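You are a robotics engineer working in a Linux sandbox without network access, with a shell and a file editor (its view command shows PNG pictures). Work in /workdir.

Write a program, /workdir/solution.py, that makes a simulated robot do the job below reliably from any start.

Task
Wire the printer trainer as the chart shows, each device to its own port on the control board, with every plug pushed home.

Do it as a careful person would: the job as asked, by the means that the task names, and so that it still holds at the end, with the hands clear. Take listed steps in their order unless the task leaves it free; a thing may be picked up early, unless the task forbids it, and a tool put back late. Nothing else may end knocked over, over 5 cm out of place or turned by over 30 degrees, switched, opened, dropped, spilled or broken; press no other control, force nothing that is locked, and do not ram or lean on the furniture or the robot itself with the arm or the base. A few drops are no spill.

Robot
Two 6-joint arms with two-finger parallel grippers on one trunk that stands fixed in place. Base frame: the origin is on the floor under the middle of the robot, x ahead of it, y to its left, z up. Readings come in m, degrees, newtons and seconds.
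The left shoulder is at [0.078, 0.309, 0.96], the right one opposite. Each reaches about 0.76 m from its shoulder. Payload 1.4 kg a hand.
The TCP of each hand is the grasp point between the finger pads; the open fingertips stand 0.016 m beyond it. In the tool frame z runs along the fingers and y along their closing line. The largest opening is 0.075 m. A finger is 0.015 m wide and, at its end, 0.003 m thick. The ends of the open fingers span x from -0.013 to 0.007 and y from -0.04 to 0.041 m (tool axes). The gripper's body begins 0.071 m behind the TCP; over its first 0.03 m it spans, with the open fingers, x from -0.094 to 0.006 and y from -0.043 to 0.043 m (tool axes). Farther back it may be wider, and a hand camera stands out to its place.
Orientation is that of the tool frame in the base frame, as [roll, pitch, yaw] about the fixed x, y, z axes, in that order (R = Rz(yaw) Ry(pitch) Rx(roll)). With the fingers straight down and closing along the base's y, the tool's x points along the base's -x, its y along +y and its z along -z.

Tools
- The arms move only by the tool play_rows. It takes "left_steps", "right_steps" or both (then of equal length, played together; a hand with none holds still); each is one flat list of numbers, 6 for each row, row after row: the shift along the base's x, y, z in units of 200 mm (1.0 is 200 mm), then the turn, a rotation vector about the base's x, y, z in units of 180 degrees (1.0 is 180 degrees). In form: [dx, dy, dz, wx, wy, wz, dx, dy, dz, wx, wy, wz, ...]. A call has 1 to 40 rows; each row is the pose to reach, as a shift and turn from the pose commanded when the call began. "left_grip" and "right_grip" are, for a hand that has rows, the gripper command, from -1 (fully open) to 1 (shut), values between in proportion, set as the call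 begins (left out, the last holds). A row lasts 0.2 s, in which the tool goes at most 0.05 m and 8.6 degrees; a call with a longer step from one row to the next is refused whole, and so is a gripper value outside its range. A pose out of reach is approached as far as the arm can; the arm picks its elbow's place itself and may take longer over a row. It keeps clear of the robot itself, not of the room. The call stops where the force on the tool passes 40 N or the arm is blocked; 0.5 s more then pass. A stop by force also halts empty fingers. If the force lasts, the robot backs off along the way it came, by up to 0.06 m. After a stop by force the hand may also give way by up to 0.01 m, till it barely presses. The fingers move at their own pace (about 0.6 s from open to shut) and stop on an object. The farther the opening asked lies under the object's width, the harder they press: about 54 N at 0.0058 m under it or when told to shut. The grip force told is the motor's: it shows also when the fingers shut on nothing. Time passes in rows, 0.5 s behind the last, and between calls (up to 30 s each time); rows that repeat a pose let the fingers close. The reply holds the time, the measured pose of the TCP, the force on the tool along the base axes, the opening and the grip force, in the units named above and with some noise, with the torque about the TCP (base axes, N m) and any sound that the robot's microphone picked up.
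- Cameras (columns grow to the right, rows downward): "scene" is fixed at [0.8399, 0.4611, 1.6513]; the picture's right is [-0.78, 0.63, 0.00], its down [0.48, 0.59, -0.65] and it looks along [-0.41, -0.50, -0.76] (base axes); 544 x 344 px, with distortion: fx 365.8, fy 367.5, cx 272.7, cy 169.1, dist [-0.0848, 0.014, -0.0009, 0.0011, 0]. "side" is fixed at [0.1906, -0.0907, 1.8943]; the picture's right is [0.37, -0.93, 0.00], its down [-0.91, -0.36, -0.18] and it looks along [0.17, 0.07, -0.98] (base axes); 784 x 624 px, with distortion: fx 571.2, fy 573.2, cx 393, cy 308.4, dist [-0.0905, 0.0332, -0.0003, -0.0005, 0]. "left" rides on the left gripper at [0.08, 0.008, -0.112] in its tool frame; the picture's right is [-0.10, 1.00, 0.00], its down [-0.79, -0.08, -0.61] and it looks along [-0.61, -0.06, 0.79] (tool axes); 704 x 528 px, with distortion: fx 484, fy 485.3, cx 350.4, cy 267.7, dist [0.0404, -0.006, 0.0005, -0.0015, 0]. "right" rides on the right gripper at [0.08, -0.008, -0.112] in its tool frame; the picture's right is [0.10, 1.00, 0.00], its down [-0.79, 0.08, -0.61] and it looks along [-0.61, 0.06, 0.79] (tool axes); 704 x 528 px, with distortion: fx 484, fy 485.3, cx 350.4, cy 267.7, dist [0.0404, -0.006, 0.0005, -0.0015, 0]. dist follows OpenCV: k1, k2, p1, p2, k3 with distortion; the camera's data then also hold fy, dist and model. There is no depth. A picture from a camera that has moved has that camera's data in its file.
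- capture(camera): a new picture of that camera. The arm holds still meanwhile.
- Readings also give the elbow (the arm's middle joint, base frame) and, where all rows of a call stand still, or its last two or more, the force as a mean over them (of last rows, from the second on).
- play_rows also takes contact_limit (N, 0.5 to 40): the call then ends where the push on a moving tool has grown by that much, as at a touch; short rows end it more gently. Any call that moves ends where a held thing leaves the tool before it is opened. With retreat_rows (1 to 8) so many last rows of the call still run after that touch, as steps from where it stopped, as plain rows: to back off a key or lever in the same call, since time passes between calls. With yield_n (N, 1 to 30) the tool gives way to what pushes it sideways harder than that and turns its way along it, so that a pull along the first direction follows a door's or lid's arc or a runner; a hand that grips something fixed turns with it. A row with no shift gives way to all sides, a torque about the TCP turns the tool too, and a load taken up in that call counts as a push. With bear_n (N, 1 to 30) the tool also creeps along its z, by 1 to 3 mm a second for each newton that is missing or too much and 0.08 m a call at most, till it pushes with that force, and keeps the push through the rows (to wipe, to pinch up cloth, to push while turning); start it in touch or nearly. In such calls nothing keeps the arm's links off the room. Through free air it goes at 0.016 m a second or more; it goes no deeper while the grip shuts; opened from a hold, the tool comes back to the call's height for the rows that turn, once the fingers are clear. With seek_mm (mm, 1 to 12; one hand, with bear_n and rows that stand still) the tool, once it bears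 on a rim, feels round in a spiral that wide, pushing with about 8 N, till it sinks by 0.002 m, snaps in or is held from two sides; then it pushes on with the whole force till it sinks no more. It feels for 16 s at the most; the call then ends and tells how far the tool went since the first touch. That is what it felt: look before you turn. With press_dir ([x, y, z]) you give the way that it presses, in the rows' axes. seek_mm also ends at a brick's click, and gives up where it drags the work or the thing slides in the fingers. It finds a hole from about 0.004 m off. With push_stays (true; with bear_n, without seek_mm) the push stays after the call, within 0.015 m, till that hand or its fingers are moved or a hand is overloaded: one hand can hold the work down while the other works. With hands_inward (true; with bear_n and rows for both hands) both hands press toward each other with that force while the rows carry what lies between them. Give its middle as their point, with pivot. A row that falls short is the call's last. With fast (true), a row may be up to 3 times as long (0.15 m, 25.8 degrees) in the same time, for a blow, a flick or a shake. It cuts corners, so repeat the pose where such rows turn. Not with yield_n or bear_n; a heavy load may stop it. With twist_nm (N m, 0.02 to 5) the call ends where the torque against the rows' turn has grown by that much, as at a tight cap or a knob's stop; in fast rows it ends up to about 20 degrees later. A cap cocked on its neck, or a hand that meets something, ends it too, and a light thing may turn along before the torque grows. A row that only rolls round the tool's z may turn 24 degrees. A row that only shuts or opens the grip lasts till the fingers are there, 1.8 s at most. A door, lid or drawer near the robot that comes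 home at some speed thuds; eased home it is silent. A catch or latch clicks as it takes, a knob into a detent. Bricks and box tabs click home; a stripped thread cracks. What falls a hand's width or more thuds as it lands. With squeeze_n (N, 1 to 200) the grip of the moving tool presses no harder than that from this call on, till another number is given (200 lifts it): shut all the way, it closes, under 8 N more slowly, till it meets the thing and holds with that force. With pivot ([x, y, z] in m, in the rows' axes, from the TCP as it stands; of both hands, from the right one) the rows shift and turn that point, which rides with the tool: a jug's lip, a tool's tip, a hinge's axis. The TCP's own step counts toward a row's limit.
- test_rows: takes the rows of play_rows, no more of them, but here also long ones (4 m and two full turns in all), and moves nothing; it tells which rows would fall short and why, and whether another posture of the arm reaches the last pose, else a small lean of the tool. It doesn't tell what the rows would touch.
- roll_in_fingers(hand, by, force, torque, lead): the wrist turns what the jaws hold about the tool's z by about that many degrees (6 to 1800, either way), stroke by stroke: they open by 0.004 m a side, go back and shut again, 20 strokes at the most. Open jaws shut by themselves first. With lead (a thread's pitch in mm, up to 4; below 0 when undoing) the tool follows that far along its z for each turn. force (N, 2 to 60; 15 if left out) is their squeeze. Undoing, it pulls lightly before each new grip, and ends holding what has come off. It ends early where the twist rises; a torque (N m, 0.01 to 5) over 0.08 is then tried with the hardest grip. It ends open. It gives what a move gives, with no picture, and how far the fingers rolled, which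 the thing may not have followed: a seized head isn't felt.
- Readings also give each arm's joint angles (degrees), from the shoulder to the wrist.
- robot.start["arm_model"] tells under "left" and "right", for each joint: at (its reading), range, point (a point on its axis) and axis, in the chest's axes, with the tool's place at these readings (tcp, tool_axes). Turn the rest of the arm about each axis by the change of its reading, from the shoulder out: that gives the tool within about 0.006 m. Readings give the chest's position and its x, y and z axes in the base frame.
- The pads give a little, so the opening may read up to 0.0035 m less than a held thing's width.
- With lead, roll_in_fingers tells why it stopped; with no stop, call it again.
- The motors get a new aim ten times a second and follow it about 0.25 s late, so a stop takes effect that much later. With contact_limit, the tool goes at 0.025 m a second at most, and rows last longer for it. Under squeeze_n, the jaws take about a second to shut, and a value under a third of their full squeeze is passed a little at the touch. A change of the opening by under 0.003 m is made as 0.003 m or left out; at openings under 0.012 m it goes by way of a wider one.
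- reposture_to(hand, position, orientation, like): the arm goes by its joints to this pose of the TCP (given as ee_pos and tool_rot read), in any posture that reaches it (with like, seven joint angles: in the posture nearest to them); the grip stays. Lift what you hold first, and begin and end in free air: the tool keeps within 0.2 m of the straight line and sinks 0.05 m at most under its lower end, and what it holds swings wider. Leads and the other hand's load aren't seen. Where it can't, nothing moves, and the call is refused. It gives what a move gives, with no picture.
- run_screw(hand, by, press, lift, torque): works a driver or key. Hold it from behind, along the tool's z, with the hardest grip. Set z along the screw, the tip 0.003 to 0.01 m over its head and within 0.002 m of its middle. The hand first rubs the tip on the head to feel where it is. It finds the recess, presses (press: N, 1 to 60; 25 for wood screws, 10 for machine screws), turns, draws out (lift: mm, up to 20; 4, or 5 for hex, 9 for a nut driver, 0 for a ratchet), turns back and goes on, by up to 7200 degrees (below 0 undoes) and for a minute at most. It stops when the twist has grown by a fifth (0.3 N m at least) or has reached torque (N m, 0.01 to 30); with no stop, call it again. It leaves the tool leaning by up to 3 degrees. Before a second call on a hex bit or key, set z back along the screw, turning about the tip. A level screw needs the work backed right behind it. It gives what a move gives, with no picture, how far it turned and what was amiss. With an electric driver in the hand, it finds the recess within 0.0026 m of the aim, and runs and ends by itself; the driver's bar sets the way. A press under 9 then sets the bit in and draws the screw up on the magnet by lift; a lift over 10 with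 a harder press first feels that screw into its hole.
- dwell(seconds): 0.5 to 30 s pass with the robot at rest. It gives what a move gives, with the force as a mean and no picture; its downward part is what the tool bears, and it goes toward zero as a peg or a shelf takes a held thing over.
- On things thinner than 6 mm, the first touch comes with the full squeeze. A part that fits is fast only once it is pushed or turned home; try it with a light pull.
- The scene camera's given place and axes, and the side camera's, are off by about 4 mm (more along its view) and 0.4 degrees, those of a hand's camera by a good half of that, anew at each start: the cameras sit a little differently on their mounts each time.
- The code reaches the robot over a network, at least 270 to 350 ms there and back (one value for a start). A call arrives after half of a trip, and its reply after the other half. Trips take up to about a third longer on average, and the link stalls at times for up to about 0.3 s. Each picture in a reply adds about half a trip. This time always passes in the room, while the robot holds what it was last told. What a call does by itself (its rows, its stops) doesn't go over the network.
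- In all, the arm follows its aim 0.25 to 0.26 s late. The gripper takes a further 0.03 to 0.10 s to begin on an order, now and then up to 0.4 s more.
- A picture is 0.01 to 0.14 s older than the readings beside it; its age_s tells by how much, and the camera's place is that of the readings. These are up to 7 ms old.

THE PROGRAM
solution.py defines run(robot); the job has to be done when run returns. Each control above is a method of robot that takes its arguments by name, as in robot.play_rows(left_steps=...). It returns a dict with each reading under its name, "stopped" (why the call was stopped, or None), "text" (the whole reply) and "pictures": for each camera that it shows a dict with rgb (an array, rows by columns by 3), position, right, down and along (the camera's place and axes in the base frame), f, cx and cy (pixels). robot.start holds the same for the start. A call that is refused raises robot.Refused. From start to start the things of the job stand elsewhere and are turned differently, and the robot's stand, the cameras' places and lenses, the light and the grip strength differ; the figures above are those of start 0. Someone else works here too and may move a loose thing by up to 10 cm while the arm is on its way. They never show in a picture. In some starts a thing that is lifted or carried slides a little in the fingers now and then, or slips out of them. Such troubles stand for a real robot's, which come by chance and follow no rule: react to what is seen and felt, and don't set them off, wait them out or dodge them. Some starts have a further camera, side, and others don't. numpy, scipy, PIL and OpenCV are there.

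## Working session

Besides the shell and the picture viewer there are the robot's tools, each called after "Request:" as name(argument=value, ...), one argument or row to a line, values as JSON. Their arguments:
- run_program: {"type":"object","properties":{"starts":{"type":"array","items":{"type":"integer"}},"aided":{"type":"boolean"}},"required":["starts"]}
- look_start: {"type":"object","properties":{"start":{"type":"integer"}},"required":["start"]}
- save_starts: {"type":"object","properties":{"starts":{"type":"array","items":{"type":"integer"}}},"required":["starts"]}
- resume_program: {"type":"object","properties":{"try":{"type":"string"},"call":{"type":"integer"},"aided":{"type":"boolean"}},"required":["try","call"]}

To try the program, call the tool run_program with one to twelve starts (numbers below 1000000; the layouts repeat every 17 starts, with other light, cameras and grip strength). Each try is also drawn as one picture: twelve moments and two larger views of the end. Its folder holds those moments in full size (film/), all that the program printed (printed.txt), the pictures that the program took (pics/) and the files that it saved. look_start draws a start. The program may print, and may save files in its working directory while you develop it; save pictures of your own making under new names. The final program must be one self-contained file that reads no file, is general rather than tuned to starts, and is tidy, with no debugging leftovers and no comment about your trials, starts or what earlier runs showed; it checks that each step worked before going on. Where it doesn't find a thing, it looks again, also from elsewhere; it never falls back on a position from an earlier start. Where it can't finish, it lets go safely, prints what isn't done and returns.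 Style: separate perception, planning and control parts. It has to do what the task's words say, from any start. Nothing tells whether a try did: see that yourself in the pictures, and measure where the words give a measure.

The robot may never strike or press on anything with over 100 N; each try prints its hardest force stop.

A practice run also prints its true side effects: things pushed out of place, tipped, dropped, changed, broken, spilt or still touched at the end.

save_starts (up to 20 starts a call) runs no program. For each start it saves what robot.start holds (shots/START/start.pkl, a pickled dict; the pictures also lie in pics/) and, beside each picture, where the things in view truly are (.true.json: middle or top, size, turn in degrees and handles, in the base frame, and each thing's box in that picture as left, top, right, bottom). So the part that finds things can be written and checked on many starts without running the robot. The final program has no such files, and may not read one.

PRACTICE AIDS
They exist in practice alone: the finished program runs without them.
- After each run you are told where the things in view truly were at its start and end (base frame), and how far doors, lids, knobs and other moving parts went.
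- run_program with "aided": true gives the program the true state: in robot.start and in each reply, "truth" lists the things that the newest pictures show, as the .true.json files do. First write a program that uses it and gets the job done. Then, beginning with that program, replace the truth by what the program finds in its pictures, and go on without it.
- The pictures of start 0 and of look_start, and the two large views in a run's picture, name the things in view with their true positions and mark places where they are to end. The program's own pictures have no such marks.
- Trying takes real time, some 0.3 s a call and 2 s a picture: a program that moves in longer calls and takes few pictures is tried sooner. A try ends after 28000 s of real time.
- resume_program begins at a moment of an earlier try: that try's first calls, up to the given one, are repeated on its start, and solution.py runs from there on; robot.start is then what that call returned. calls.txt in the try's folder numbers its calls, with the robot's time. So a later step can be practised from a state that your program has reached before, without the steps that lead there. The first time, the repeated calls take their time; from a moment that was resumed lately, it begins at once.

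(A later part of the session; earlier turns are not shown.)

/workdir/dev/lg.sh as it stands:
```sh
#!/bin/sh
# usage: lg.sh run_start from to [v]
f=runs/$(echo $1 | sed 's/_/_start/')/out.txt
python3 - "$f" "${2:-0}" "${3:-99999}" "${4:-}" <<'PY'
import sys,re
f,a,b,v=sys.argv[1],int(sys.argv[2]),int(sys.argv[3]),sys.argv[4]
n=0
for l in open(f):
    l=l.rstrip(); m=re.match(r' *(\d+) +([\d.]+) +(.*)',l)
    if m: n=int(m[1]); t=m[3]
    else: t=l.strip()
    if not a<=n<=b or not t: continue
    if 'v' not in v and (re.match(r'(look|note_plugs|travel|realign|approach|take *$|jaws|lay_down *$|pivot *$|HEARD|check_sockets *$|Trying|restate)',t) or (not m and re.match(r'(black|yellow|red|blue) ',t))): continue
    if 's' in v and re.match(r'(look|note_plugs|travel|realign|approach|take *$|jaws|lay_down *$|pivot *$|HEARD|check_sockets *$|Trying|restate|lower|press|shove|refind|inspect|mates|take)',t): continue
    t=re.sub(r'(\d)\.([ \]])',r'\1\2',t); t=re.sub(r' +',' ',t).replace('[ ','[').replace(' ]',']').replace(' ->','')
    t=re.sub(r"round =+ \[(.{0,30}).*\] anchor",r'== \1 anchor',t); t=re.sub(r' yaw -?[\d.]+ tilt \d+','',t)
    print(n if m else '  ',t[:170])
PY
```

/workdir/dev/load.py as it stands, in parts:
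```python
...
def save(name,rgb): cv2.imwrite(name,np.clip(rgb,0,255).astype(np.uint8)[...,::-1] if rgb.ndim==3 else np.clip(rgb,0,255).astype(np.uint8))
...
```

```bash
cd /workdir; cat src/c_plugs.py; cat dev/t21.py
```

```text
# ---------------------------------------------------------------------------------------- colours

def plate_white(view):
    """Colour of the blank plate in this picture; None if too little of it shows."""
    blank = np.r_[grid(np.arange(-120, 0, 10), [-185, -170, -160, 160, 190], [12]),
                  grid([-24, -14], np.arange(-190, 191, 10), [12])] * MM
    pixels = view.project(blank)
    pixels = pixels[sample(view.clear, pixels) > 0.99]
    if len(pixels) < 12:
        return None
    colours = sample(view.rgb, pixels)
    return np.median(colours[colours[:, 0] >= np.median(colours[:, 0])], 0)


def colour_maps(view, white):
    """How far each pixel has the colour of each lead, or of a plug's nose (0 to 1)."""
    rgb = blurred(view.rgb, 0.7) / white.astype(np.float32)
    value = rgb.max(-1)
    around = cv2.blur(cv2.morphologyEx(value, cv2.MORPH_CLOSE, np.ones((61, 61), np.uint8)), (15, 15))
    red, green, blue = np.moveaxis(np.log(blurred(rgb, 0.6) + 0.03), -1, 0)
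    tint = np.maximum(np.maximum(abs(red - green), abs(green - blue)), abs(red - blue))
    maps = {'black': ramp(value / np.clip(around, 0.42, 0.72), 0.75, 0.45) * ramp(tint, 0.5, 0.25),
            'red': ramp(red - green, 0.25, 0.8) * ramp(blue - green, 0.35, 0.2) * ramp(green - blue, 0.7, 0.4),
            'yellow': ramp(green - blue, 0.3, 1.0) * ramp(red - green, 0.6, 0.4) * ramp(red - green, -0.2, -0.05),
            'blue': ramp(blue - red, 0.25, 0.8) * ramp(blue - green, 0.05, 0.25)}
    ground = cv2.medianBlur(np.clip(value[::2, ::2] * 128, 0, 255).astype(np.uint8), 41) / np.float32(128)
    ground = np.clip(cv2.resize(ground, value.shape[::-1]), 0.45, 0.8)
    maps['nose'] = (0.5 * ramp(value / ground, 0.6, 0.9) + 0.5 * ramp(value / ground, 1.0, 1.3)) * ramp(tint, 0.5, 0.3)
    return maps


class Evidence:
    """What a picture says for and against leads (-1 to 1), given the things that hide or resemble them."""

    def __init__(self, view, white, scene):
        self.view, self.white, self.eye = view, white, view.pose[:3, 3]
        self.colours = colour_maps(view, white)
        self.shading = blurred(view.rgb, 0.7) / white.astype(np.float32)
        self.shade = np.sqrt(blurred(self.shading.max(-1), 1.2))
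        self.cover = np.full(view.clear.shape, 9.0, np.float32)  # distance of the nearest standing thing
        beyond, on_plate = self.grounds(scene)
        self.alike = {colour: beyond.copy() for colour in COLOURS} | {'nose': beyond | on_plate}
        for solid, colour in scene.solids()[2:]:
            depths = (solid - self.eye) @ view.pose[:3, 2]
            if depths.min() > 0.01:
                mask = view.outline([solid], margin=3)
                self.cover[mask] = np.minimum(self.cover[mask], depths.mean())
                self.alike[colour or 'nose'] |= mask
        self.layers = {}

    def grounds(self, scene):
        """Masks of the pixels that show the chart or something off the table, and of those on the plate."""
        rows, columns = np.mgrid[2:self.cover.shape[0]:4, 2:self.cover.shape[1]:4]
        pixels = np.c_[columns.ravel(), rows.ravel()]

        def on(box, margin=0.0):
            return within(self.view.at_height(pixels, box[1, 2]), box, margin)

        beyond = ~on(TABLE, 3 * MM)
        if scene.chart is not None:
            eye, rays = carry(inv(scene.chart), [self.eye])[0], self.view.rays(pixels) @ scene.chart[:3, :3]
            reach = -eye[0] / rays[:, 0]
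            hits = eye[1:] + reach[:, None] * rays[:, 1:] - [0, CHART_SIZE[1] / 2]
            beyond |= (reach > 0) & (abs(hits) < CHART_SIZE / 2 + 5 * MM).all(1)
        return [cv2.resize(mask.reshape(rows.shape).astype(np.uint8), self.cover.shape[::-1]) > 0
                for mask in (beyond, on(PLATE) & ~on(BOARD))]

    def without(self, plugs):
        """The evidence that is left when these plugs are accounted for."""
        rest = copy.copy(self)
        solids = [np.r_[plug.solid(), carry(plug.frame, corners(*BOOT_BOX))] for plug in plugs if self.shows(plug.middle())]
        taken = self.view.outline(solids, margin=2)
        rest.alike, rest.layers = {colour: mask | taken for colour, mask in self.alike.items()}, {}
        return rest

    def votes(self, colour):
        return np.minimum(2 * self.colours[colour] - 1, np.where(self.alike[colour], 0.15, 1)) * self.view.clear

    def layer(self, colour, blur):
        """Votes for the colour, for a nose and for a boot, with the cover's distance."""
        if (colour, blur) not in self.layers:
            votes = blurred(np.dstack([self.votes(kind) for kind in (colour, 'nose', 'black')]), blur)
            self.layers[colour, blur] = np.dstack([votes, self.cover])
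        return self.layers[colour, blur]

    def clutter(self):
        """Where any lead shows, with a rim round it."""
        if 'clutter' not in self.layers:
            votes = np.max([self.votes(colour) for colour in COLOURS], 0).astype(np.float32)
            self.layers['clutter'] = cv2.dilate(ramp(votes, 0.2, 0.8), np.ones((7, 7), np.uint8))
        return self.layers['clutter']

    def steps(self, colour):
        """The shading, with how far an edge at each pixel counts for a plug of the colour."""
        if colour not in self.layers:
            weight = self.view.clear * np.where(self.alike[colour], np.float32(0.4), 1)
            self.layers[colour] = np.dstack([self.shading, weight])
        return self.layers[colour]

    def read(self, layer, local):
        """Votes at points of the camera's frame; none is against a point that may be hidden."""
        values = sample(layer, self.view.pixels(local))
        return np.maximum(values[..., :-1], np.where(local[..., 2:] > values[..., -1:], 0, -1))

    def local(self, points):
        return (points - self.eye) @ self.view.pose[:3, :3]

    def shows(self, points):
        return sample(self.view.clear, self.view.project(points)) > 0.5


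def climb(score, spread, rounds=10, count=160, start=None):
    """The step that scores best, found by drawing ever closer round the best of random steps."""
    generator = np.random.default_rng(0)
    best = middle = np.zeros(len(spread)) if start is None else start
    scatter = np.diag(np.square(spread))
    for _ in range(rounds):
        steps = np.r_[[best, middle], generator.multivariate_normal(middle, scatter, count, method='cholesky')]
        scores = score(steps)
        elite = steps[np.argsort(-scores)[:count // 8]]
        scatter = 0.25 * scatter + 0.75 * (elite - middle).T @ (elite - middle) / len(elite)
        best, middle = elite[0], elite.mean(0)
    return best, scores.max()


# ---------------------------------------------------------------------------------------- chart

def find_chart(sights):
    """The chart's frame by its three coloured bars; None if they do not show."""
    along = np.linspace(*CHART_BAR_ENDS + [3 * MM, -3 * MM], 12)
    ys = np.r_[along, CHART_BAR_ENDS + [-12 * MM, 12 * MM]]
    weights = np.r_[np.ones(12), -2, -2] / 12

    def score(places, blur):
        frames, total = chart_frame(places), 0
        for colour, height in CHART_BARS.items():
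            points = carry(frames, grid([0], ys, [height]))
            votes = sum(sample(blurred(s.colours[colour] * s.view.clear, blur), s.view.project(points)) for s in sights)
            total = total + np.sqrt(np.maximum(votes @ weights, 0))
        return total

    seeds = grid(np.arange(0.1, 0.34, 5 * MM), np.arange(-0.16, 0.161, 0.02), np.arange(-24, 25, 3) * DEG)
    start = seeds[score(seeds, 3).argmax()]
    place, value = climb(lambda places: score(places, 1.5), [4 * MM, 12 * MM, 2 * DEG], 6, start=start)
    return chart_frame(place) if value > 0.8 else None


# ---------------------------------------------------------------------------------------- plugs

def blocked(points, eyes, box):
    """Whether a box stands between points (n, m, 3) and their eyes (n, 3)."""
    inverse = 1 / (eyes[:, None] - points + np.float32(1e-9))
    one, other = (box[0] - points) * inverse, (box[1] - points) * inverse
    enter, leave = np.minimum(one, other), np.maximum(one, other)
    enter = np.maximum(np.maximum(enter[..., 0], enter[..., 1]), enter[..., 2])
    return np.minimum(np.minimum(leave[..., 0], leave[..., 1]), leave[..., 2]) > np.maximum(enter, 0)


class Block:
    """A rounded box with sample points on the three faces and nine edges that show from its upper corner."""
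    CORNERS = np.array([[1, 1], [1, -1], [-1, 1]])  # the inner edge and the two of the outline

    def __init__(self, box, radius, count, hiders):
        self.middle, self.half, self.radius = box.mean(0), (box[1] - box[0]) / 2, radius
        self.hiders = [hider.astype(np.float32) for hider in hiders]
        cells = (np.arange(count) * 2 + 1) / count - 1
        self.faces = np.concatenate([np.roll(grid([1], cells, cells), a, 1) for a in range(3)]) * self.half
        self.areas = 4 * self.half.prod() / self.half / count ** 2
        edges = np.array([[np.roll(grid(np.linspace(-0.8, 0.8, 5), [i], [j]), a, 1) for i, j in self.CORNERS] for a in range(3)])
        self.edges = edges * (self.half - radius)
        self.borders = (edges == 1).all(2)

    def turned(self, points, eyes):
        """The points mirrored to the side of each eye, and which of them nothing hides."""
        points = (self.middle + np.sign(eyes - self.middle)[:, None] * points).astype(np.float32)
        return points, ~np.any([blocked(points, eyes, hider) for hider in self.hiders], 0)

    def patches(self, eyes):
        """Points on the faces, with the area that each stands for as seen from the eye."""
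        points, shown = self.turned(self.faces, eyes)
        sight = eyes - self.middle
        slant = np.maximum(abs(sight) - self.half, 0) / norm(sight, axis=1, keepdims=True)
        return points, shown * np.repeat(slant * self.areas, len(self.faces) // 3, 1)

    def outlines(self, eyes):
        """Points on the edges (eyes, direction, corner, along, 3), and which of them show."""
        sight = abs(eyes - self.middle)
        bulge = np.zeros((len(eyes), 3, 3, 1, 3))
        for a in range(3):
            others = [(a + 1) % 3, (a + 2) % 3]
            bulge[:, a, :, 0][..., others] = unit(sight[:, others[::-1]])[:, None] * self.CORNERS
            bulge[:, a, 0, 0, others] = np.sqrt(0.5)
        points, shown = self.turned((self.edges + self.radius * bulge).reshape(len(eyes), -1, 3), eyes)
        facing = ((sight > self.half)[:, None, None] & self.borders).any(-1)
        return points.reshape(-1, 3, 3, 5, 3), shown.reshape(-1, 3, 3, 5) & facing[..., None]


class PlugModel:
    """Scores poses of a plug against pictures."""
    TRAIL = (np.outer([22, 25.5, 30, 36], [0, 0, -1]) * MM).astype(np.float32)  # boot and first stretch of cable
    TRAIL_AREAS = np.array([35, 30, 30, 20]) * MM ** 2
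    FULL_AREA, FULL_LENGTH = 450 * MM ** 2, 100 * MM

    def __init__(self, colour):
        self.colour = colour
        body, nose = body_box(colour), nose_box(colour)
        self.body, self.nose = Block(body, 1.1 * MM, 4, [nose, BOOT_BOX]), Block(nose, 0.5 * MM, 3, [body])
        self.corners = np.r_[corners(*body), corners(*nose)]

    def areas(self, sight, local, eyes, distance):
        """Votes of the faces less their unevenness, weighted by the room that they take up in the picture."""
        layer, total = sight.layer(self.colour, 2.0), 0
        for kind, block in enumerate((self.body, self.nose)):
            points, areas = block.patches(eyes)
            points = carry(local, points)
            shade = sample(sight.shade, sight.view.pixels(points)).reshape(len(eyes), 3, -1)
            weights = areas.reshape(shade.shape) + 1e-12
            uneven = abs(shade - np.average(shade, 2, weights)[..., None]).reshape(areas.shape)
            total = total + ((sight.read(layer, points)[..., kind] - ramp(uneven, 0.01, 0.1)) * areas).sum(1)
        trail = np.broadcast_to(self.TRAIL, (len(eyes), 4, 3))
        areas = self.TRAIL_AREAS * ~blocked(trail, eyes, self.nose.hiders[0]) * norm(unit(eyes)[:, :2], axis=1)[:, None]
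        total = total + (sight.read(layer, carry(local, trail))[..., ::2].max(-1) * areas).sum(1)
        return total * (distance / norm(eyes - self.body.middle, axis=1)) ** 2 / self.FULL_AREA

    def edges(self, sight, local, eyes, masked):
        """Steps of brightness or colour across the edges."""
        total = 0
        for block in (self.body, self.nose):
            points, shown = block.outlines(eyes)
            if block is self.nose:
                shown &= points[..., 2] > 0.9 * MM
            pixels = sight.view.pixels(carry(local, points.reshape(len(eyes), -1, 3))).reshape(-1, 3, 3, 5, 2)
            along = pixels[..., -1, :] - pixels[..., 0, :]
            across = unit(along)[..., None, ::-1] * np.float32([1, -1])
            one, other = (sample(sight.steps(self.colour), pixels + side * across) for side in (1, -1))
            step = norm(((one - other)[..., :3] * shown[..., None]).sum(-2), axis=-1) / np.maximum(shown.sum(-1), 1)
            weight = (shown * np.minimum(one[..., 3], other[..., 3]) if masked else shown).mean(-1)
            # An inner edge that falls together with the outline must not count twice.
            apart = abs(((pixels[:, :, 1:, 2] - pixels[:, :, :1, 2]) * across[:, :, :1, 0]).sum(-1))
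            weight[:, :, 0] *= ramp(np.where(weight[:, :, 1:] > 0, apart, 9).min(-1), 2, 5)
            length = norm(along, axis=-1) * norm(eyes, axis=1)[:, None, None] / sight.view.lens[0, 0] / 0.7
            total = total + (np.log1p(step / 0.02) / 3.3 * weight * length).sum((1, 2))
        return total / self.FULL_LENGTH

    def score(self, frames, sights, around, edges=1.0, masked=True):
        """Sum over the pictures, each good for about one, of poses near a point."""
        total = 0
        for sight in sights:
            local = (inv(sight.view.pose) @ frames).astype(np.float32)
            eyes = -(local[:, None, :3, 3] @ local[:, :3, :3])[:, 0]
            total = total + self.areas(sight, local, eyes, norm(sight.eye - around))
            if edges:
                total = total + edges * self.edges(sight, local, eyes, masked)
        return total / (1 + edges)


MODELS = {colour: PlugModel(colour) for colour in COLOURS}
PLUG_TURNS = np.concatenate([plug_turn(*grid(np.arange(count) / count * 2 * np.pi, [dip * DEG], np.arange(4) * np.pi / 4).T)
                             for dip, count in ((-65, 6), (-40, 12), (-18, 16), (0, 20), (18, 16), (40, 12), (62, 8), (85, 3))])


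def resting(frames, model, relief):
    """Log prior of poses: a plug does not sink into things, and mostly lies flat on them."""
    heights = relief.clearance(carry(frames, model.corners))
    lowest, second_face = heights.min(1), np.sort(heights[:, :8], 1)[:, 3]
    return (-0.3 * ramp(-lowest, 0.5 * MM, 8 * MM) - 0.1 * ramp(lowest, 0.5 * MM, 6 * MM)
            - 0.05 * ramp(lowest, 0, 40 * MM) - 0.1 * ramp(second_face, 1 * MM, 6 * MM))


def refine_plug(colour, frame, sights, relief, spread=(2 * MM, 9 * DEG), rounds=8):
    """The plug that fits best near a pose."""
    model, back = MODELS[colour], pose([0, 0, BODY_LENGTH / 2])
    middle = frame @ inv(back)

    def score(steps):
        frames = nudged(middle, steps) @ back
        return model.score(frames, sights, middle[:3, 3]) + resting(frames, model, relief)

    step, value = climb(score, np.repeat(spread, 3), rounds, 120)
    return Plug(colour, nudged(middle, step) @ back, value)


def realign_plug(plug, sight):
    """The plug shifted over the table to where this picture shows it; its quality is that in this picture."""
    def score(steps):
        frames = shifted(plug.frame, np.c_[steps, np.zeros(len(steps))])
        return MODELS[plug.colour].score(frames, [sight], plug.middle()) - (norm(steps, axis=1) / 0.03) ** 2

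    step, value = climb(score, [4 * MM] * 2, 5)
    return Plug(plug.colour, shifted(plug.frame, [*step, 0]), value)


def fit_plug(colour, middle, sights, relief):
    """The plug that fits best with its body about a point, however it is turned."""
    model, back = MODELS[colour], pose([0, 0, BODY_LENGTH / 2])
    middles = pose(middle, PLUG_TURNS)
    scores = model.score(middles @ back, sights, middle, edges=0)
    middles = np.repeat(middles[np.argsort(-scores)[:150]], 8, 0)
    frames = nudged(middles, np.random.default_rng(0).normal(0, np.repeat([2.5 * MM, 6 * DEG], 3), (1200, 6))) @ back
    scores = model.score(frames, sights, middle, edges=0) + resting(frames, model, relief)
    fits = []
    for _ in range(4):
        best = frames[scores.argmax()]
        fits.append(refine_plug(colour, best, sights, relief, (1.5 * MM, 10 * DEG), 4))
        scores = np.where(frames[:, :3, 2] @ best[:3, 2] > 0.8, -9, scores)
    best = max(fits, key=lambda plug: plug.quality).frame
    return max((refine_plug(colour, best @ pose(turn=about(2, roll)), sights, relief, (1.2 * MM, 8 * DEG), 6)
                for roll in (0, np.pi / 3, -np.pi / 3)), key=lambda plug: plug.quality)


def blob_votes(sight, colour, points):
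    """Whether a patch of the colour, as thick as a plug's body, shows at each point."""
    thickness = [cv2.distanceTransform(((sight.colours[colour] > level) & sight.view.clear).astype(np.uint8), cv2.DIST_L2, 3)
                 for level in (0.55, 0.15)]
    local = sight.local(points)
    pixels = sight.view.pixels(local)
    values = sample(np.dstack(thickness + [sight.alike[colour], sight.cover]), pixels)
    radii = values[:, :2] * local[:, 2:] / sight.view.lens[0, 0]
    votes = ((2 * ramp(radii, 1.5 * MM, 6 * MM) - 1) * (radii < 16 * MM) - [0, 0.25]).max(1)
    return np.clip(votes, np.where(local[:, 2] > values[:, 3], 0, -1), 1 - 0.8 * values[:, 2]) * sample(sight.view.clear, pixels)


def showing_best(sights, point):
    """The few pictures that show a point from nearest."""
    return sorted((sight for sight in sights if sight.shows(point)), key=lambda sight: norm(sight.eye - point))[:5]


def find_plugs(colour, sights, points, relief, most):
    """Loose plugs of a colour with their bodies near some of the points, the surest first."""
    prior = -0.25 * ramp(relief.clearance(points), 7 * MM, 30 * MM)
    plugs, votes = [], sum(blob_votes(sight, colour, points) for sight in sights)
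    for _ in range(most + 3):
        best = (votes + prior).argmax()
        if (votes + prior)[best] < 0.6 or len(plugs) == most:
            break
        showing = showing_best(sights, points[best])
        plug = fit_plug(colour, points[best], showing, relief)
        plug.total = (votes + prior)[best]; plug.views = len(showing)
        prior[norm(points - points[best], axis=1) < 10 * MM] = -9
        if plug.quality > 0.5 * len(showing) ** 0.8:
            plugs.append(plug)
            prior[norm(points - plug.middle(), axis=1) < 10 * MM] = -9
            sights = [sight.without([plug]) for sight in sights]
            votes = sum(blob_votes(sight, colour, points) for sight in sights)
    return plugs


def resting_places(relief, low, high, height):
    """Points between two corners of the table, up to a height over what is below them."""
    step = 4 * MM
    low, high = np.maximum(low[:2], TABLE[0, :2]), np.minimum(high[:2], TABLE[1, :2])
    points = grid(np.arange(low[0], high[0], step), np.arange(low[1], high[1], step), np.arange(6 * MM, 0.1, step))
    return points[(relief.clearance(points) > 4 * MM) & (relief.clearance(points, 20 * MM) < height)]


def fit_hold(hold, sight, spread, doubt=lambda frames: 0):
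    """How a plug sits in the fingers, given how it is expected to; also the quality of the fit.

    One picture tells little of the distance: doubt(frames) adds squared deviations from what else is known.
    """
    model, tool, spread = MODELS[hold.colour], sight.view.tool, np.array(spread)
    around = plug_middle(tool @ hold.frame())

    def score(steps):
        frames = tool @ hold.frame(steps)
        return model.score(frames, [sight], around, 2.5, masked=False) - (((steps / spread) ** 2).sum(1) + doubt(frames)) / 80

    seeds = np.random.default_rng(0).normal(0, spread, (2500, 4))
    scores, fits = score(seeds), []
    for _ in range(4):
        start = seeds[scores.argmax()]
        fits.append(climb(score, np.minimum(spread, [1.5 * MM, 0.5 * MM, 1.5 * MM, 5 * DEG]), 8, 100, start))
        scores[abs(seeds[:, 3] - start[3]) < spread[3] / 3] = -9
    step, quality = max(fits, key=lambda fit: fit[1])
    return hold.moved(step), quality


def seated_quality(socket, sights):
    """How well the pictures show a plug in a socket, on average; None if none shows the socket."""
    frame = seated(socket)
    showing = showing_best(sights, plug_middle(frame))
    return MODELS[socket.colour].score(frame[None], showing, plug_middle(frame))[0] / len(showing) if showing else None
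exec(open('/workdir/dev/rl.py').read())
def true_frame(R,n,guess=None):
    e=R.entry(n); T=e['tool']; p=carry(T,[PINCH])[0]; tr=R.truth(n)
    if not tr: return None
    name,c,yaw,tilt=min(tr,key=lambda t:norm(t[1]-p))
    if norm(c-p)>.025: return None
    h=level((yaw+90)*DEG)*np.sin(tilt*DEG); v=np.cos(tilt*DEG)*UP
    if h@T[:3,0]<0: h=-h
    th=[np.arctan2((T[:3,:3].T@k)[0],(T[:3,:3].T@k)[2]) for k in (h-v,-h-v)]
    return carry(inv(T),[c])[0],th
if __name__=='__main__':
    ims=[]
    for name,n,k in (('022_0',25,0),('022_0',32,0),('021_4',197,0),('021_4',202,1),('022_0',56,1),('022_4',33,0),('022_4',85,0),('022_4',158,0)):
        R=RunLog(name); v=R.view(n); loc,th=true_frame(R,n); H=Hold('black',loc,th[k]); F=v.tool@H.frame()
        c=v.project(plug_middle(F)[None])[0].astype(int); K=4; a=c-[45,60]
        im=cv2.resize((255*np.clip(v.rgb/v.white*1.0,0,1)**.5).astype(np.uint8)[a[1]:a[1]+120,a[0]:a[0]+90],None,fx=K,fy=K,interpolation=cv2.INTER_CUBIC)
        for box in (body_box('black'),nose_box('black')):
            for p in (v.project(carry(F,corners(*box)))-a+.5)*K-.5: cv2.circle(im,tuple(np.round(p).astype(int)),2,(255,0,0),-1)
        cv2.putText(im,'%s %d th%.0f'%(name,n,th[k]/DEG),(3,14),0,.5,(255,255,0),1); ims.append(im)
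    sheet('/workdir/pics/m1.png',[ims[:4],ims[4:]])
```

```bash
cd /workdir; python3 dev/rl.py 3 0.75 026_4 178 193 196 201 026_8 66 70
```

```text
(no output)
```

View /workdir/pics/m1.png

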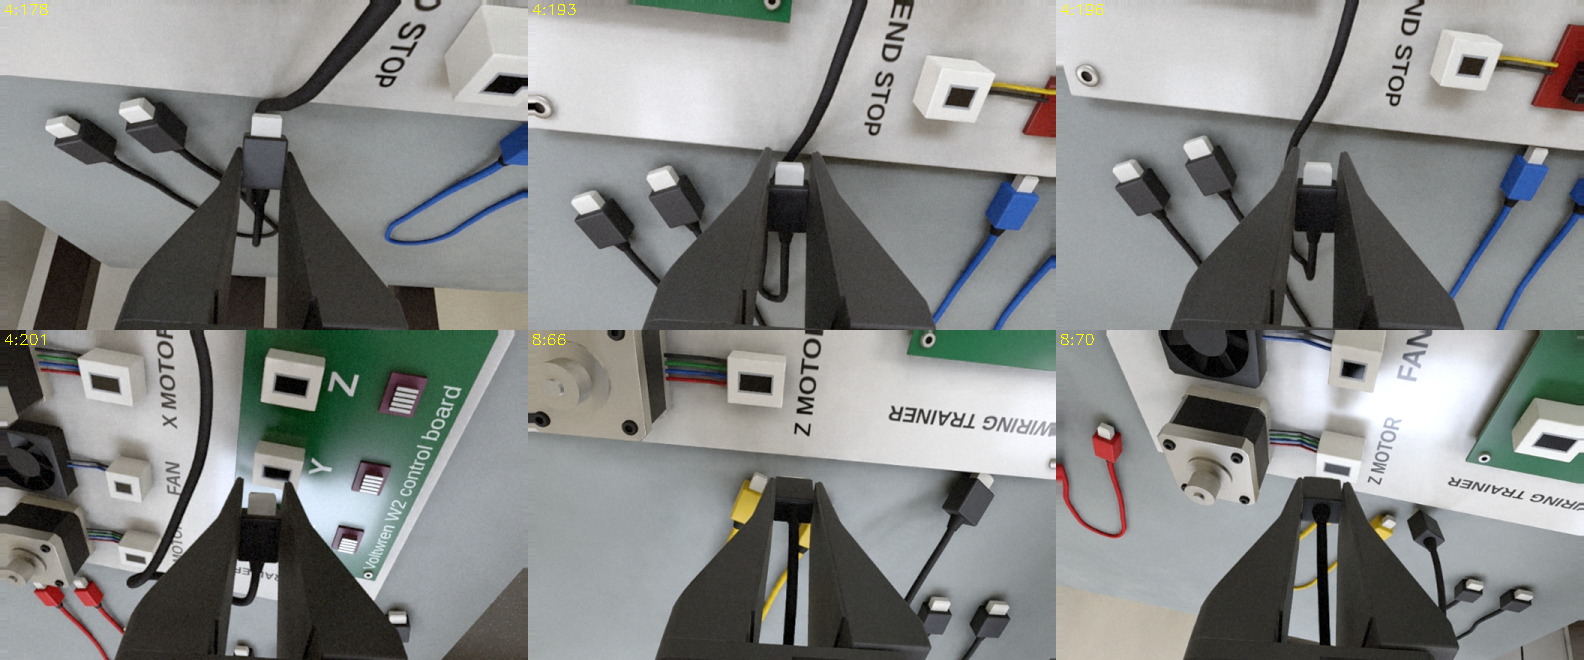

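```bash
cd /workdir; sh dev/lg.sh 026_1 78 125; grep -n HEARD runs/026_start1/out.txt | head -30; ls runs/026_start1 runs/026_start1/film; sed -n 95,112p runs/026_start1/calls.txt | cut -c1-150
```

```text
78 inspect hold [-6.9 0.4 16.9] 19.5 q0.70 tip [-48.2 120 36.4] gap 16.0 [err [0.1 0.2 2.2]]
83 inspect hold [-7.1 0.4 17.4] 19.7 q0.69 tip [-53 121.2 38.2] gap 16.0 [err [0.4 -0.3 1.2]]
85 lower off [0.3 0.8 0.9] F [-0.7 -0.5 2.1]
86 press 3 tip [-60.4 117.5 33.5]
87 shove 5.2 off [-0.4 -0.5 3.2] [-90 -20 -0] F [-6.3 2.6 7]
87 enter port X True [1.3 -0.1 -1.5]
88 press 12 tip [-55.7 119.7 31.6]
89 press 28 tip [-58.4 122.1 23.5]
90 push_home SNAP
92 == 'X MOTOR' anchor port X
96 mates ([[-2875.953, 4.188, 0.001], [-2264.268, 4.09, 0.001], [-267.878, -1407.891, 0.064]], [])
98 mates ([[-1522.355, 14.036, 0.001], [-1551.633, 14.078, 0.001], [-0.95, -1243.18, 0.064]], [2])
98 choose_grasp left [-41 160 25] cost 5.1 [-118 -15 15] hold [2.5 -0 9.9] 81.7 open 32
101 refind black [-41 160 25] [50 21 -44] q0.81/ [err [-0.1 0.1 -0.4]]
104 refind black [-42 159 25] [50 21 -44] q0.53/ [err [-0.6 -1.9 -0.4]]
106 lower off [1.7 -0 1.4] F [0.3 -0.4 3.2]
109 !! take the fingers did not close on the plug
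109 == 'X MOTOR' anchor port X
113 mates ([[-2020.684, 8.184, 0.001], [-1697.369, 8.297, 0.001], [-288.739, -227.764, 0.058]], [])
115 mates ([[-2298.846, 10.351, 0.001], [-1844.491, 10.299, 0.001], [-6664.265, -12064.959, 0.041]], [])
117 mates ([[-2066.499, 13.428, 0.001], [-1926.834, 13.54, 0.001], [-4911.771, -11716.99, 0.041]], [])
119 mates ([[-1988.328, 20.286, 0.001], [-1797.378, 20.265, 0.001], [-4911.771, -11309.781, 0.041]], [2])
121 mates ([[-1988.328, 20.286, 0.001], [-1797.378, 20.265, 0.001], [-5698.985, -5.075, 0.001], [-416.7, -2570.667, 0.112], [-5808.88, -4.556, 0.002], [-5974.221, -4.785, 0.0
123 mates ([[-1830.483, 20.801, 0.0], [-1927.377, 20.701, 0.001], [-5627.109, 0.679, 0.001], [-319.106, -2729.011, 0.112], [-5050.975, -1.762, 0.002], [-5917.79, -39.091, 0.0
125 mates ([[-1830.483, 20.801, 0.0], [-1927.377, 20.701, 0.001], [-5627.109, 1.358, 0.001], [-5974.553, -29.917, 0.012], [-4603.452, 0.801, 0.002]], [])
89:  89  237.4        HEARD snap
247: 154  531.8        HEARD pop
278: 172  612.1        HEARD thud, thud
318: 221  699.8        HEARD snap
384: 264  839.0        HEARD pop, thud
446: 324  995.7        HEARD snap
runs/026_start1:
calls.txt
film
film.png
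log.pkl
out.txt
pics
printed.txt
solution.py

runs/026_start1/film:
00_0s.png
01_51s.png
02_80s.png
03_137s.png
04_180s.png
05_258s.png
06_327s.png
07_494s.png
08_625s.png
09_871s.png
10_1029s.png
11_1182s.png
95 252.0 s play_rows
96 252.3 s capture
97 258.0 s play_rows
98 258.3 s capture
99 270.2 s play_rows
100 271.1 s play_rows
101 271.4 s capture
102 273.9 s play_rows
103 274.9 s play_rows
104 275.3 s capture
105 277.3 s play_rows
106 279.1 s play_rows
107 280.1 s play_rows
108 282.7 s play_rows
109 284.3 s play_rows
110 289.0 s play_rows
111 289.3 s capture
112 297.5 s play_rows
```

```bash
cd /workdir; sh dev/lg.sh 026_1 126 300 s; python3 dev/rl.py 4 0.56 026_1 96 98 101 104 111 113 115 119
```

```text
134 !! round no loose black plug was found
134 == 'X MOTOR' anchor port X
160 !! round no loose black plug was found
166 check_sockets port X:-0.35 X MOTOR:-0.33 port Y:-0.39 Y MOTOR:-0.33 port Z:-0.41 Z MOTOR:-0.46 port E:-0.36 EXTRUDER:-0.32 port STOP:-0.32 END STOP:-0.33 port FAN:-0.36 F
166 == 'port X', 'X MOTOR', 'port Y', anchor None
170 choose_grasp left [-190 192 7] cost 3.3 [91 15 0] hold [1.7 0 12.7] 75.1 open 32
209 enter port X False [3.2 4.5 -0]
219 enter port X True [1.3 0.2 -2.4]
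222 push_home SNAP
224 == 'X MOTOR' anchor port X
232 choose_grasp left [-76 212 12] cost 6.3 [-112 5 15] hold [1.9 -0 15.1] 72.6 open 32
245 !! take the fingers did not close on the plug
245 == 'X MOTOR' anchor port X
270 !! round no loose black plug was found
276 check_sockets port X:-0.37 X MOTOR:-0.31 port Y:-0.37 Y MOTOR:-0.31 port Z:-0.31 Z MOTOR:-0.43 port E:-0.35 EXTRUDER:-0.34 port STOP:-0.31 END STOP:-0.31 port FAN:-0.39 F
276 == 'port X', 'X MOTOR', 'port Y', anchor None
280 choose_grasp right [-6 -233 6] cost 2.6 [-104 15 0] hold [1.5 0 13.4] 74.5 open 32
```

View /workdir/pics/m1.png

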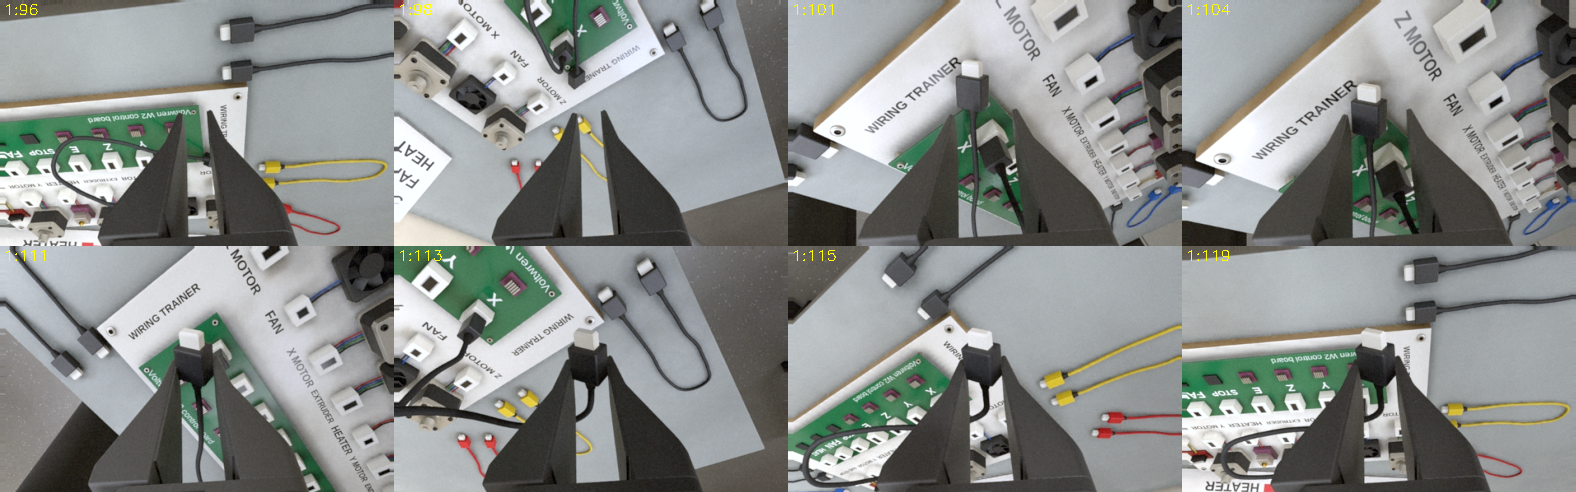

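```bash
cd /workdir; sh dev/lg.sh 026_1 104 109 v; sh dev/lg.sh 026_1 240 245 v; echo; for s in 4 5 8 0; do echo == $s; grep -E 'HEARD (pop|thud)|did not close|>>' runs/026_start$s/out.txt | cut -c1-130; done; sh dev/lg.sh 026_4 385 425
```

```text
104 look left [-40 162 44] [-118 -15 15] share 0.87 step 1.0
104 refind black [-42 159 25] [50 21 -44] q0.53/ [err [-0.6 -1.9 -0.4]]
104 approach [-118 -15 15] hold [2.5 -0 9.9] 81.7
104 take
106 lower off [1.7 -0 1.4] F [0.3 -0.4 3.2]
108 jaws gap 19.4
109 !! take the fingers did not close on the plug
   Trying again, as the fingers did not close on the plug.
109 == 'X MOTOR' anchor port X
242 lower off [0.4 0.3 0.4] F [-1.4 0 2.2]
244 jaws gap 19.8
245 !! take the fingers did not close on the plug
   Trying again, as the fingers did not close on the plug.
245 == 'X MOTOR' anchor port X

== 4
   >> None ['row 17 (row 17: joint 4 at its end (1 is at the shoulder); short by 0.015 m and 5.0 degrees)']
   >> stopped in row 1 (right hand): the held thing left the tool; the commanded pose is now the measured one []
 504 1284.4      HEARD pop
== 5
   >> stopped in row 1 (left hand): the arm was blocked; the commanded pose is now the measured one []
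  78  217.2        HEARD pop
   >> stopped in row 10 (right hand): the arm was blocked; the commanded pose is now the measured one []
   >> stopped in row 7 (right hand): the arm was blocked (hand on something outside); the commanded pose is now the measured one [
   >> None ['row 8 (row 8: joint 4 at its end (1 is at the shoulder); short by 0.016 m and 6.0 degrees)']
 298  668.2    !! take the fingers did not close on the plug
Trying again, as the fingers did not close on the plug.
 311  740.0        HEARD pop
 330  814.6    !! take the fingers did not close on the plug
Trying again, as the fingers did not close on the plug.
== 8
   >> stopped in row 5 (right hand): the force on the tool passed its limit at 40 N (the readings are from after the stop); the co
 205  503.6    !! take the fingers did not close on the plug
Trying again, as the fingers did not close on the plug.
 401 1021.4    !! take the fingers did not close on the plug
Trying again, as the fingers did not close on the plug.
 414 1077.2        HEARD pop
== 0
   >> stopped in row 3 (right hand): the force on the tool passed its limit at 40 N (the readings are from after the stop); the co
   >> stopped in row 6 (right hand): the held thing left the tool; the commanded pose is now the measured one []
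   >> stopped in row 10 (right hand): the arm was blocked; the commanded pose is now the measured one []
387 lower off [32.9 6.7 7.6] F [-4.8 -1.2 0.5]
388 press 3 tip [37.7 76 48]
388 enter port Y False [88.2 -0.3 13.5]
393 inspect hold [-16.4 0.7 25.9] 18.6 side q0.42 tip [22.5 110.3 79.7] gap 10.8 [err [5.2 11.1 -13.9]]
397 lower off [35.7 6.2 9] F [-4.9 -2.2 1.1]
398 press 3 tip [38.3 75.6 50.3]
398 enter port Y False [88.9 -0.6 15.7]
403 inspect hold [-16 0.5 27.3] 22.9 side q0.40 tip [24.2 111.4 78.8] gap 10.8 [err [5.1 11.3 -14.8]]
407 lower off [34.4 5.2 8.2] F [-1.5 -0.3 1.9]
408 press 3 tip [36.4 74.2 49.2]
408 enter port Y False [86.9 -2.1 15]
413 inspect hold [-16.3 0.6 27.6] 23.8 side q0.32 tip [32.2 111.8 94.3] gap 10.8 [err [7.3 10.7 -14.4]]
417 lower off [33 7.1 5.8] F [-4.4 -1.2 1.2]
418 press 3 tip [32.1 75.6 45.5]
418 enter port Y False [82.6 -0.7 11]
   >> None ['row 17 (row 17: joint 4 at its end (1 is at the shoulder); short by 0.015 m and 5.0 degrees)']
420 !! travel the right arm was stopped
420 == 'port Y' anchor Y MOTOR
425 mates ([[-4706.574, -762.951, 0.019], [-3076.175, -804.905, 0.001]], [])
```

```bash
cd /workdir; sh dev/lg.sh 026_8 143 228 s; sh dev/lg.sh 026_8 205 228 v | grep -v look | tail -22
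```

```text
143 enter port E False [7.2 4 4.2]
149 lay_down black [-14 -183 31] [79 54 -1] q0.00/ [err [-2.1 0.6 2.1]]
149 !! round the plug does not go in
149 == 'port X', 'X MOTOR', 'port Y', anchor None
153 choose_grasp right [-12 -174 30] cost 1.9 [21 15 -15] hold [-0.8 0 13.3] 14.9 open 32
177 enter Y MOTOR True [-0.3 2.6 -3.4]
   >> stopped in row 5 (right hand): the force on the tool passed its limit at 40 N (the readings are from after the stop); the commanded pose is now the measured one []
179 !! press the right arm was stopped
180 push_home SNAP
183 == 'port Y' anchor Y MOTOR
195 choose_grasp right [-26 5 29] cost 2.4 [4 15 0] hold [2.1 0 10.8] 66.4 open 32
205 !! take the fingers did not close on the plug
205 == 'port Y' anchor Y MOTOR
227 choose_grasp right [-182 -257 8] cost 5.8 [-101 15 0] hold [1.9 0 11.8] 70.9 open 32
   black [14 -237 6] [104 -1 -0] q3.95/4 [err [0.3 -0.1 0.2]]
   black [-25 -247 6] [104 -1 1] q3.93/4 [err [0.4 0.1 0.4]]
   black [-143 -264 6] [80 -1 -2] q1.22/1 [err [0.4 1.5 0]]
221 mates ([[-4570.72, 8.282, 0.001], [-1991.23, 8.282, 0.001], [-6479.106, -202.323, 0.003]], [])
223 note_plugs
   black [14 -237 6] [104 -1 -0] q3.95/4 [err [0.3 -0.1 0.2]]
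   black [-25 -247 6] [104 -1 1] q3.93/4 [err [0.4 0.1 0.4]]
   black [-143 -264 6] [80 -1 -2] q1.22/1 [err [0.4 1.5 0]]
223 mates ([[-4543.942, 8.282, 0.001], [-1991.23, 8.282, 0.001], [-6621.294, -202.323, 0.003]], [])
225 note_plugs
   black [14 -237 6] [104 -0 0] q4.98/5 [err [0.2 -0.1 0.2]]
   black [-24 -247 6] [104 -1 -1] q4.93/5 [err [0.5 0.2 0.4]]
   black [-143 -264 7] [80 -0 -3] q2.16/2 [err [0.1 1.1 1]]
   black [-182 -258 7] [81 4 -2] q1.03/1 [err [-0.3 -0.6 0.9]]
225 mates ([[-4552.025, 8.575, 0.001], [-4819.673, 8.858, 0.001], [-6335.966, -1.217, 0.002], [-7042.105, -1.175, 0.04]], [3])
227 note_plugs
   black [14 -237 6] [104 -0 0] q4.98/5 [err [0.2 -0.1 0.2]]
   black [-25 -247 6] [105 -0 -0] q4.93/5 [err [0.4 0.3 0.4]]
   black [-143 -264 8] [78 2 -4] q3.10/3 [err [0.2 0.8 1.6]]
   black [-182 -257 8] [79 4 -2] q2.16/2 [err [0.3 -0.3 1.9]]
227 mates ([[-2828.726, 15.837, 0.001], [-2596.803, 15.817, 0.001], [-6889.622, 2.728, 0.002], [-6518.134, 2.709, 0.039]], [3])
227 choose_grasp right [-182 -257 8] cost 5.8 [-101 15 0] hold [1.9 0 11.8] 70.9 open 32
```

View /workdir/runs/026_start8/film.png

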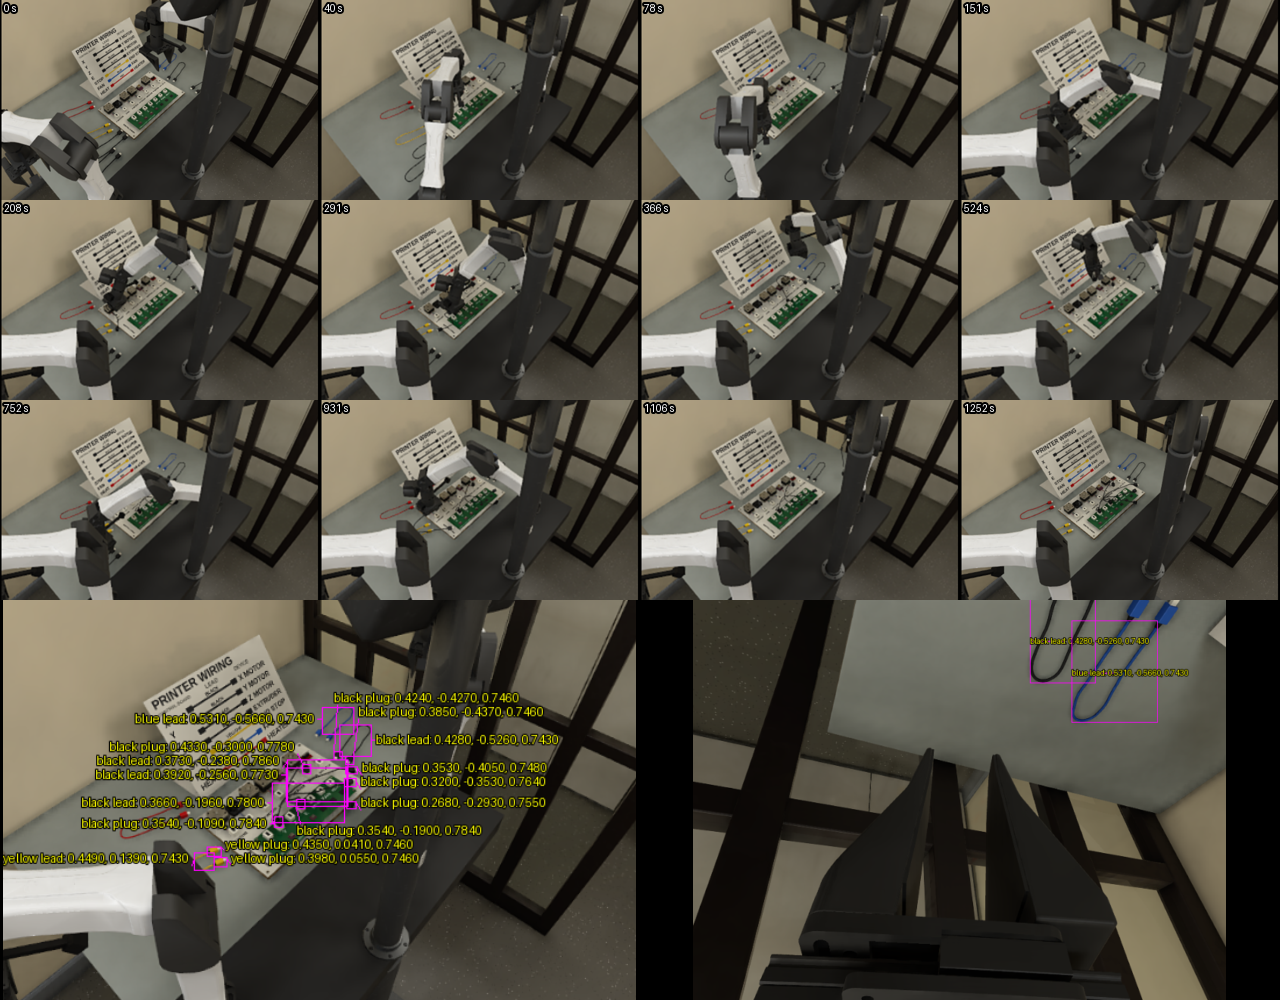

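```bash
cd /workdir; sh dev/lg.sh 026_0 0 9999 s | cut -c1-120; grep ' look ' runs/026_start0/out.txt | awk '{print $1}' | tail -32 | tr '\n' ' '
```

```text
22 locate_chart (array([205.3, -22.3, -0]), -4)
22 check_sockets port X:-0.21 X MOTOR:-0.26 port Y:-0.27 Y MOTOR:-0.36 port Z:-0.31 Z MOTOR:-0.34 port E:-0.24 EXTRUDER:
35 == 'port X', 'X MOTOR', 'port Y', anchor None
39 choose_grasp right [-188 170 6] cost 3.9 [94 15 0] hold [1.5 -0 13.3] 72.0 open 32
79 enter port X True [-1.1 1.3 -2.8]
82 push_home SNAP
84 == 'X MOTOR' anchor port X
95 choose_grasp right [-111 208 12] cost 4.7 [-9 -5 0] hold [2.8 0 16.9] 70.5 side open 32
134 enter X MOTOR True [2 -1.3 -2.3]
   >> stopped in row 3 (right hand): the force on the tool passed its limit at 40 N (the readings are from after the sto
136 !! press the right arm was stopped
137 push_home SNAP
140 == 'port Y', 'Y MOTOR', 'port Z', anchor None
145 choose_grasp right [-75 267 7] cost 6.3 [82 -5 -15] hold [3 0 14.9] 94.5 open 32
   >> stopped in row 6 (right hand): the held thing left the tool; the commanded pose is now the measured one []
166 !! shove the right arm was stopped
170 lay_down black [-109 213 21] [93 78 3] q0.00/ [err [-5.1 -4.8 14.8]]
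170 == 'port Y', 'Y MOTOR', 'port Z', anchor None
174 choose_grasp right [-104 220 6] cost 5.0 [112 5 0] hold [2.3 0 11.5] 81.8 open 32
215 enter port Y True [0.8 -2.8 -1]
218 push_home MISS
230 enter port Y True [-0.9 1.1 -1.9]
233 push_home SNAP
235 == 'Y MOTOR' anchor port Y
247 choose_grasp right [-30 212 16] cost 6.4 [-69 15 0] hold [-0.7 -0 15.5] 25.6 side open 32
250 !! refind the plug is not where it was seen
250 == 'Y MOTOR' anchor port Y
256 choose_grasp right [-28 214 12] cost 9.5 [-62 -5 0] hold [3 0 16.7] 79.4 side open 32
296 enter Y MOTOR True [1 -0.4 -2.3]
299 push_home SNAP
301 == 'port Z', 'Z MOTOR', 'port E', anchor None
305 choose_grasp right [-106 -234 7] cost 3.9 [-114 15 0] hold [1.6 0 12.8] 75.0 open 32
345 enter port E True [1 0.4 -0.5]
348 push_home MISS
360 enter port E True [2.2 -0.9 0.3]
363 push_home MISS
372 enter port E True [1.3 -1.5 0.5]
375 push_home MISS
385 enter port Z True [-1.5 0.7 -1.4]
388 push_home SNAP
390 == 'Z MOTOR' anchor port Z
402 choose_grasp right [-21 -57 24] cost 10.8 [-69 15 30] hold [0.9 -0 14.1] 98.4 open 25
405 !! refind the plug is not where it was seen
405 == 'Z MOTOR' anchor port Z
415 choose_grasp right [-22 -62 25] cost 7.1 [78 -5 15] hold [2.6 -0 11.2] 84.4 open 32
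453 enter Z MOTOR True [-0.2 2 -3.7]
   >> stopped in row 10 (right hand): the arm was blocked; the commanded pose is now the measured one []
455 !! press the right arm was stopped
456 push_home SNAP
   Not done: no plug in port E, EXTRUDER, port STOP, END STOP, port FAN, FAN, port HEAT, HEATER.
460 end, cpu 131
309 312 319 322 334 337 342 349 354 364 369 376 381 392 394 396 398 400 402 405 407 409 411 413 415 418 421 427 430 441 444 448 
```

```bash
cd /workdir; python3 -c "
from PIL import Image
import glob
f=sorted(glob.glob('runs/026_start0/film/*.png'))
im=Image.open(f[-1]); print(im.size)
im.crop((150,60,400,250)).resize((1000,760),Image.LANCZOS).save('pics/m2.png')"
```

```text
(640, 400)
```

```bash
cd /workdir; python3 dev/rl.py 4 0.56 026_0 237 239 245 250 342 354 364 381 392 394 396 398 400 405 418 448
```

```text
(no output)
```

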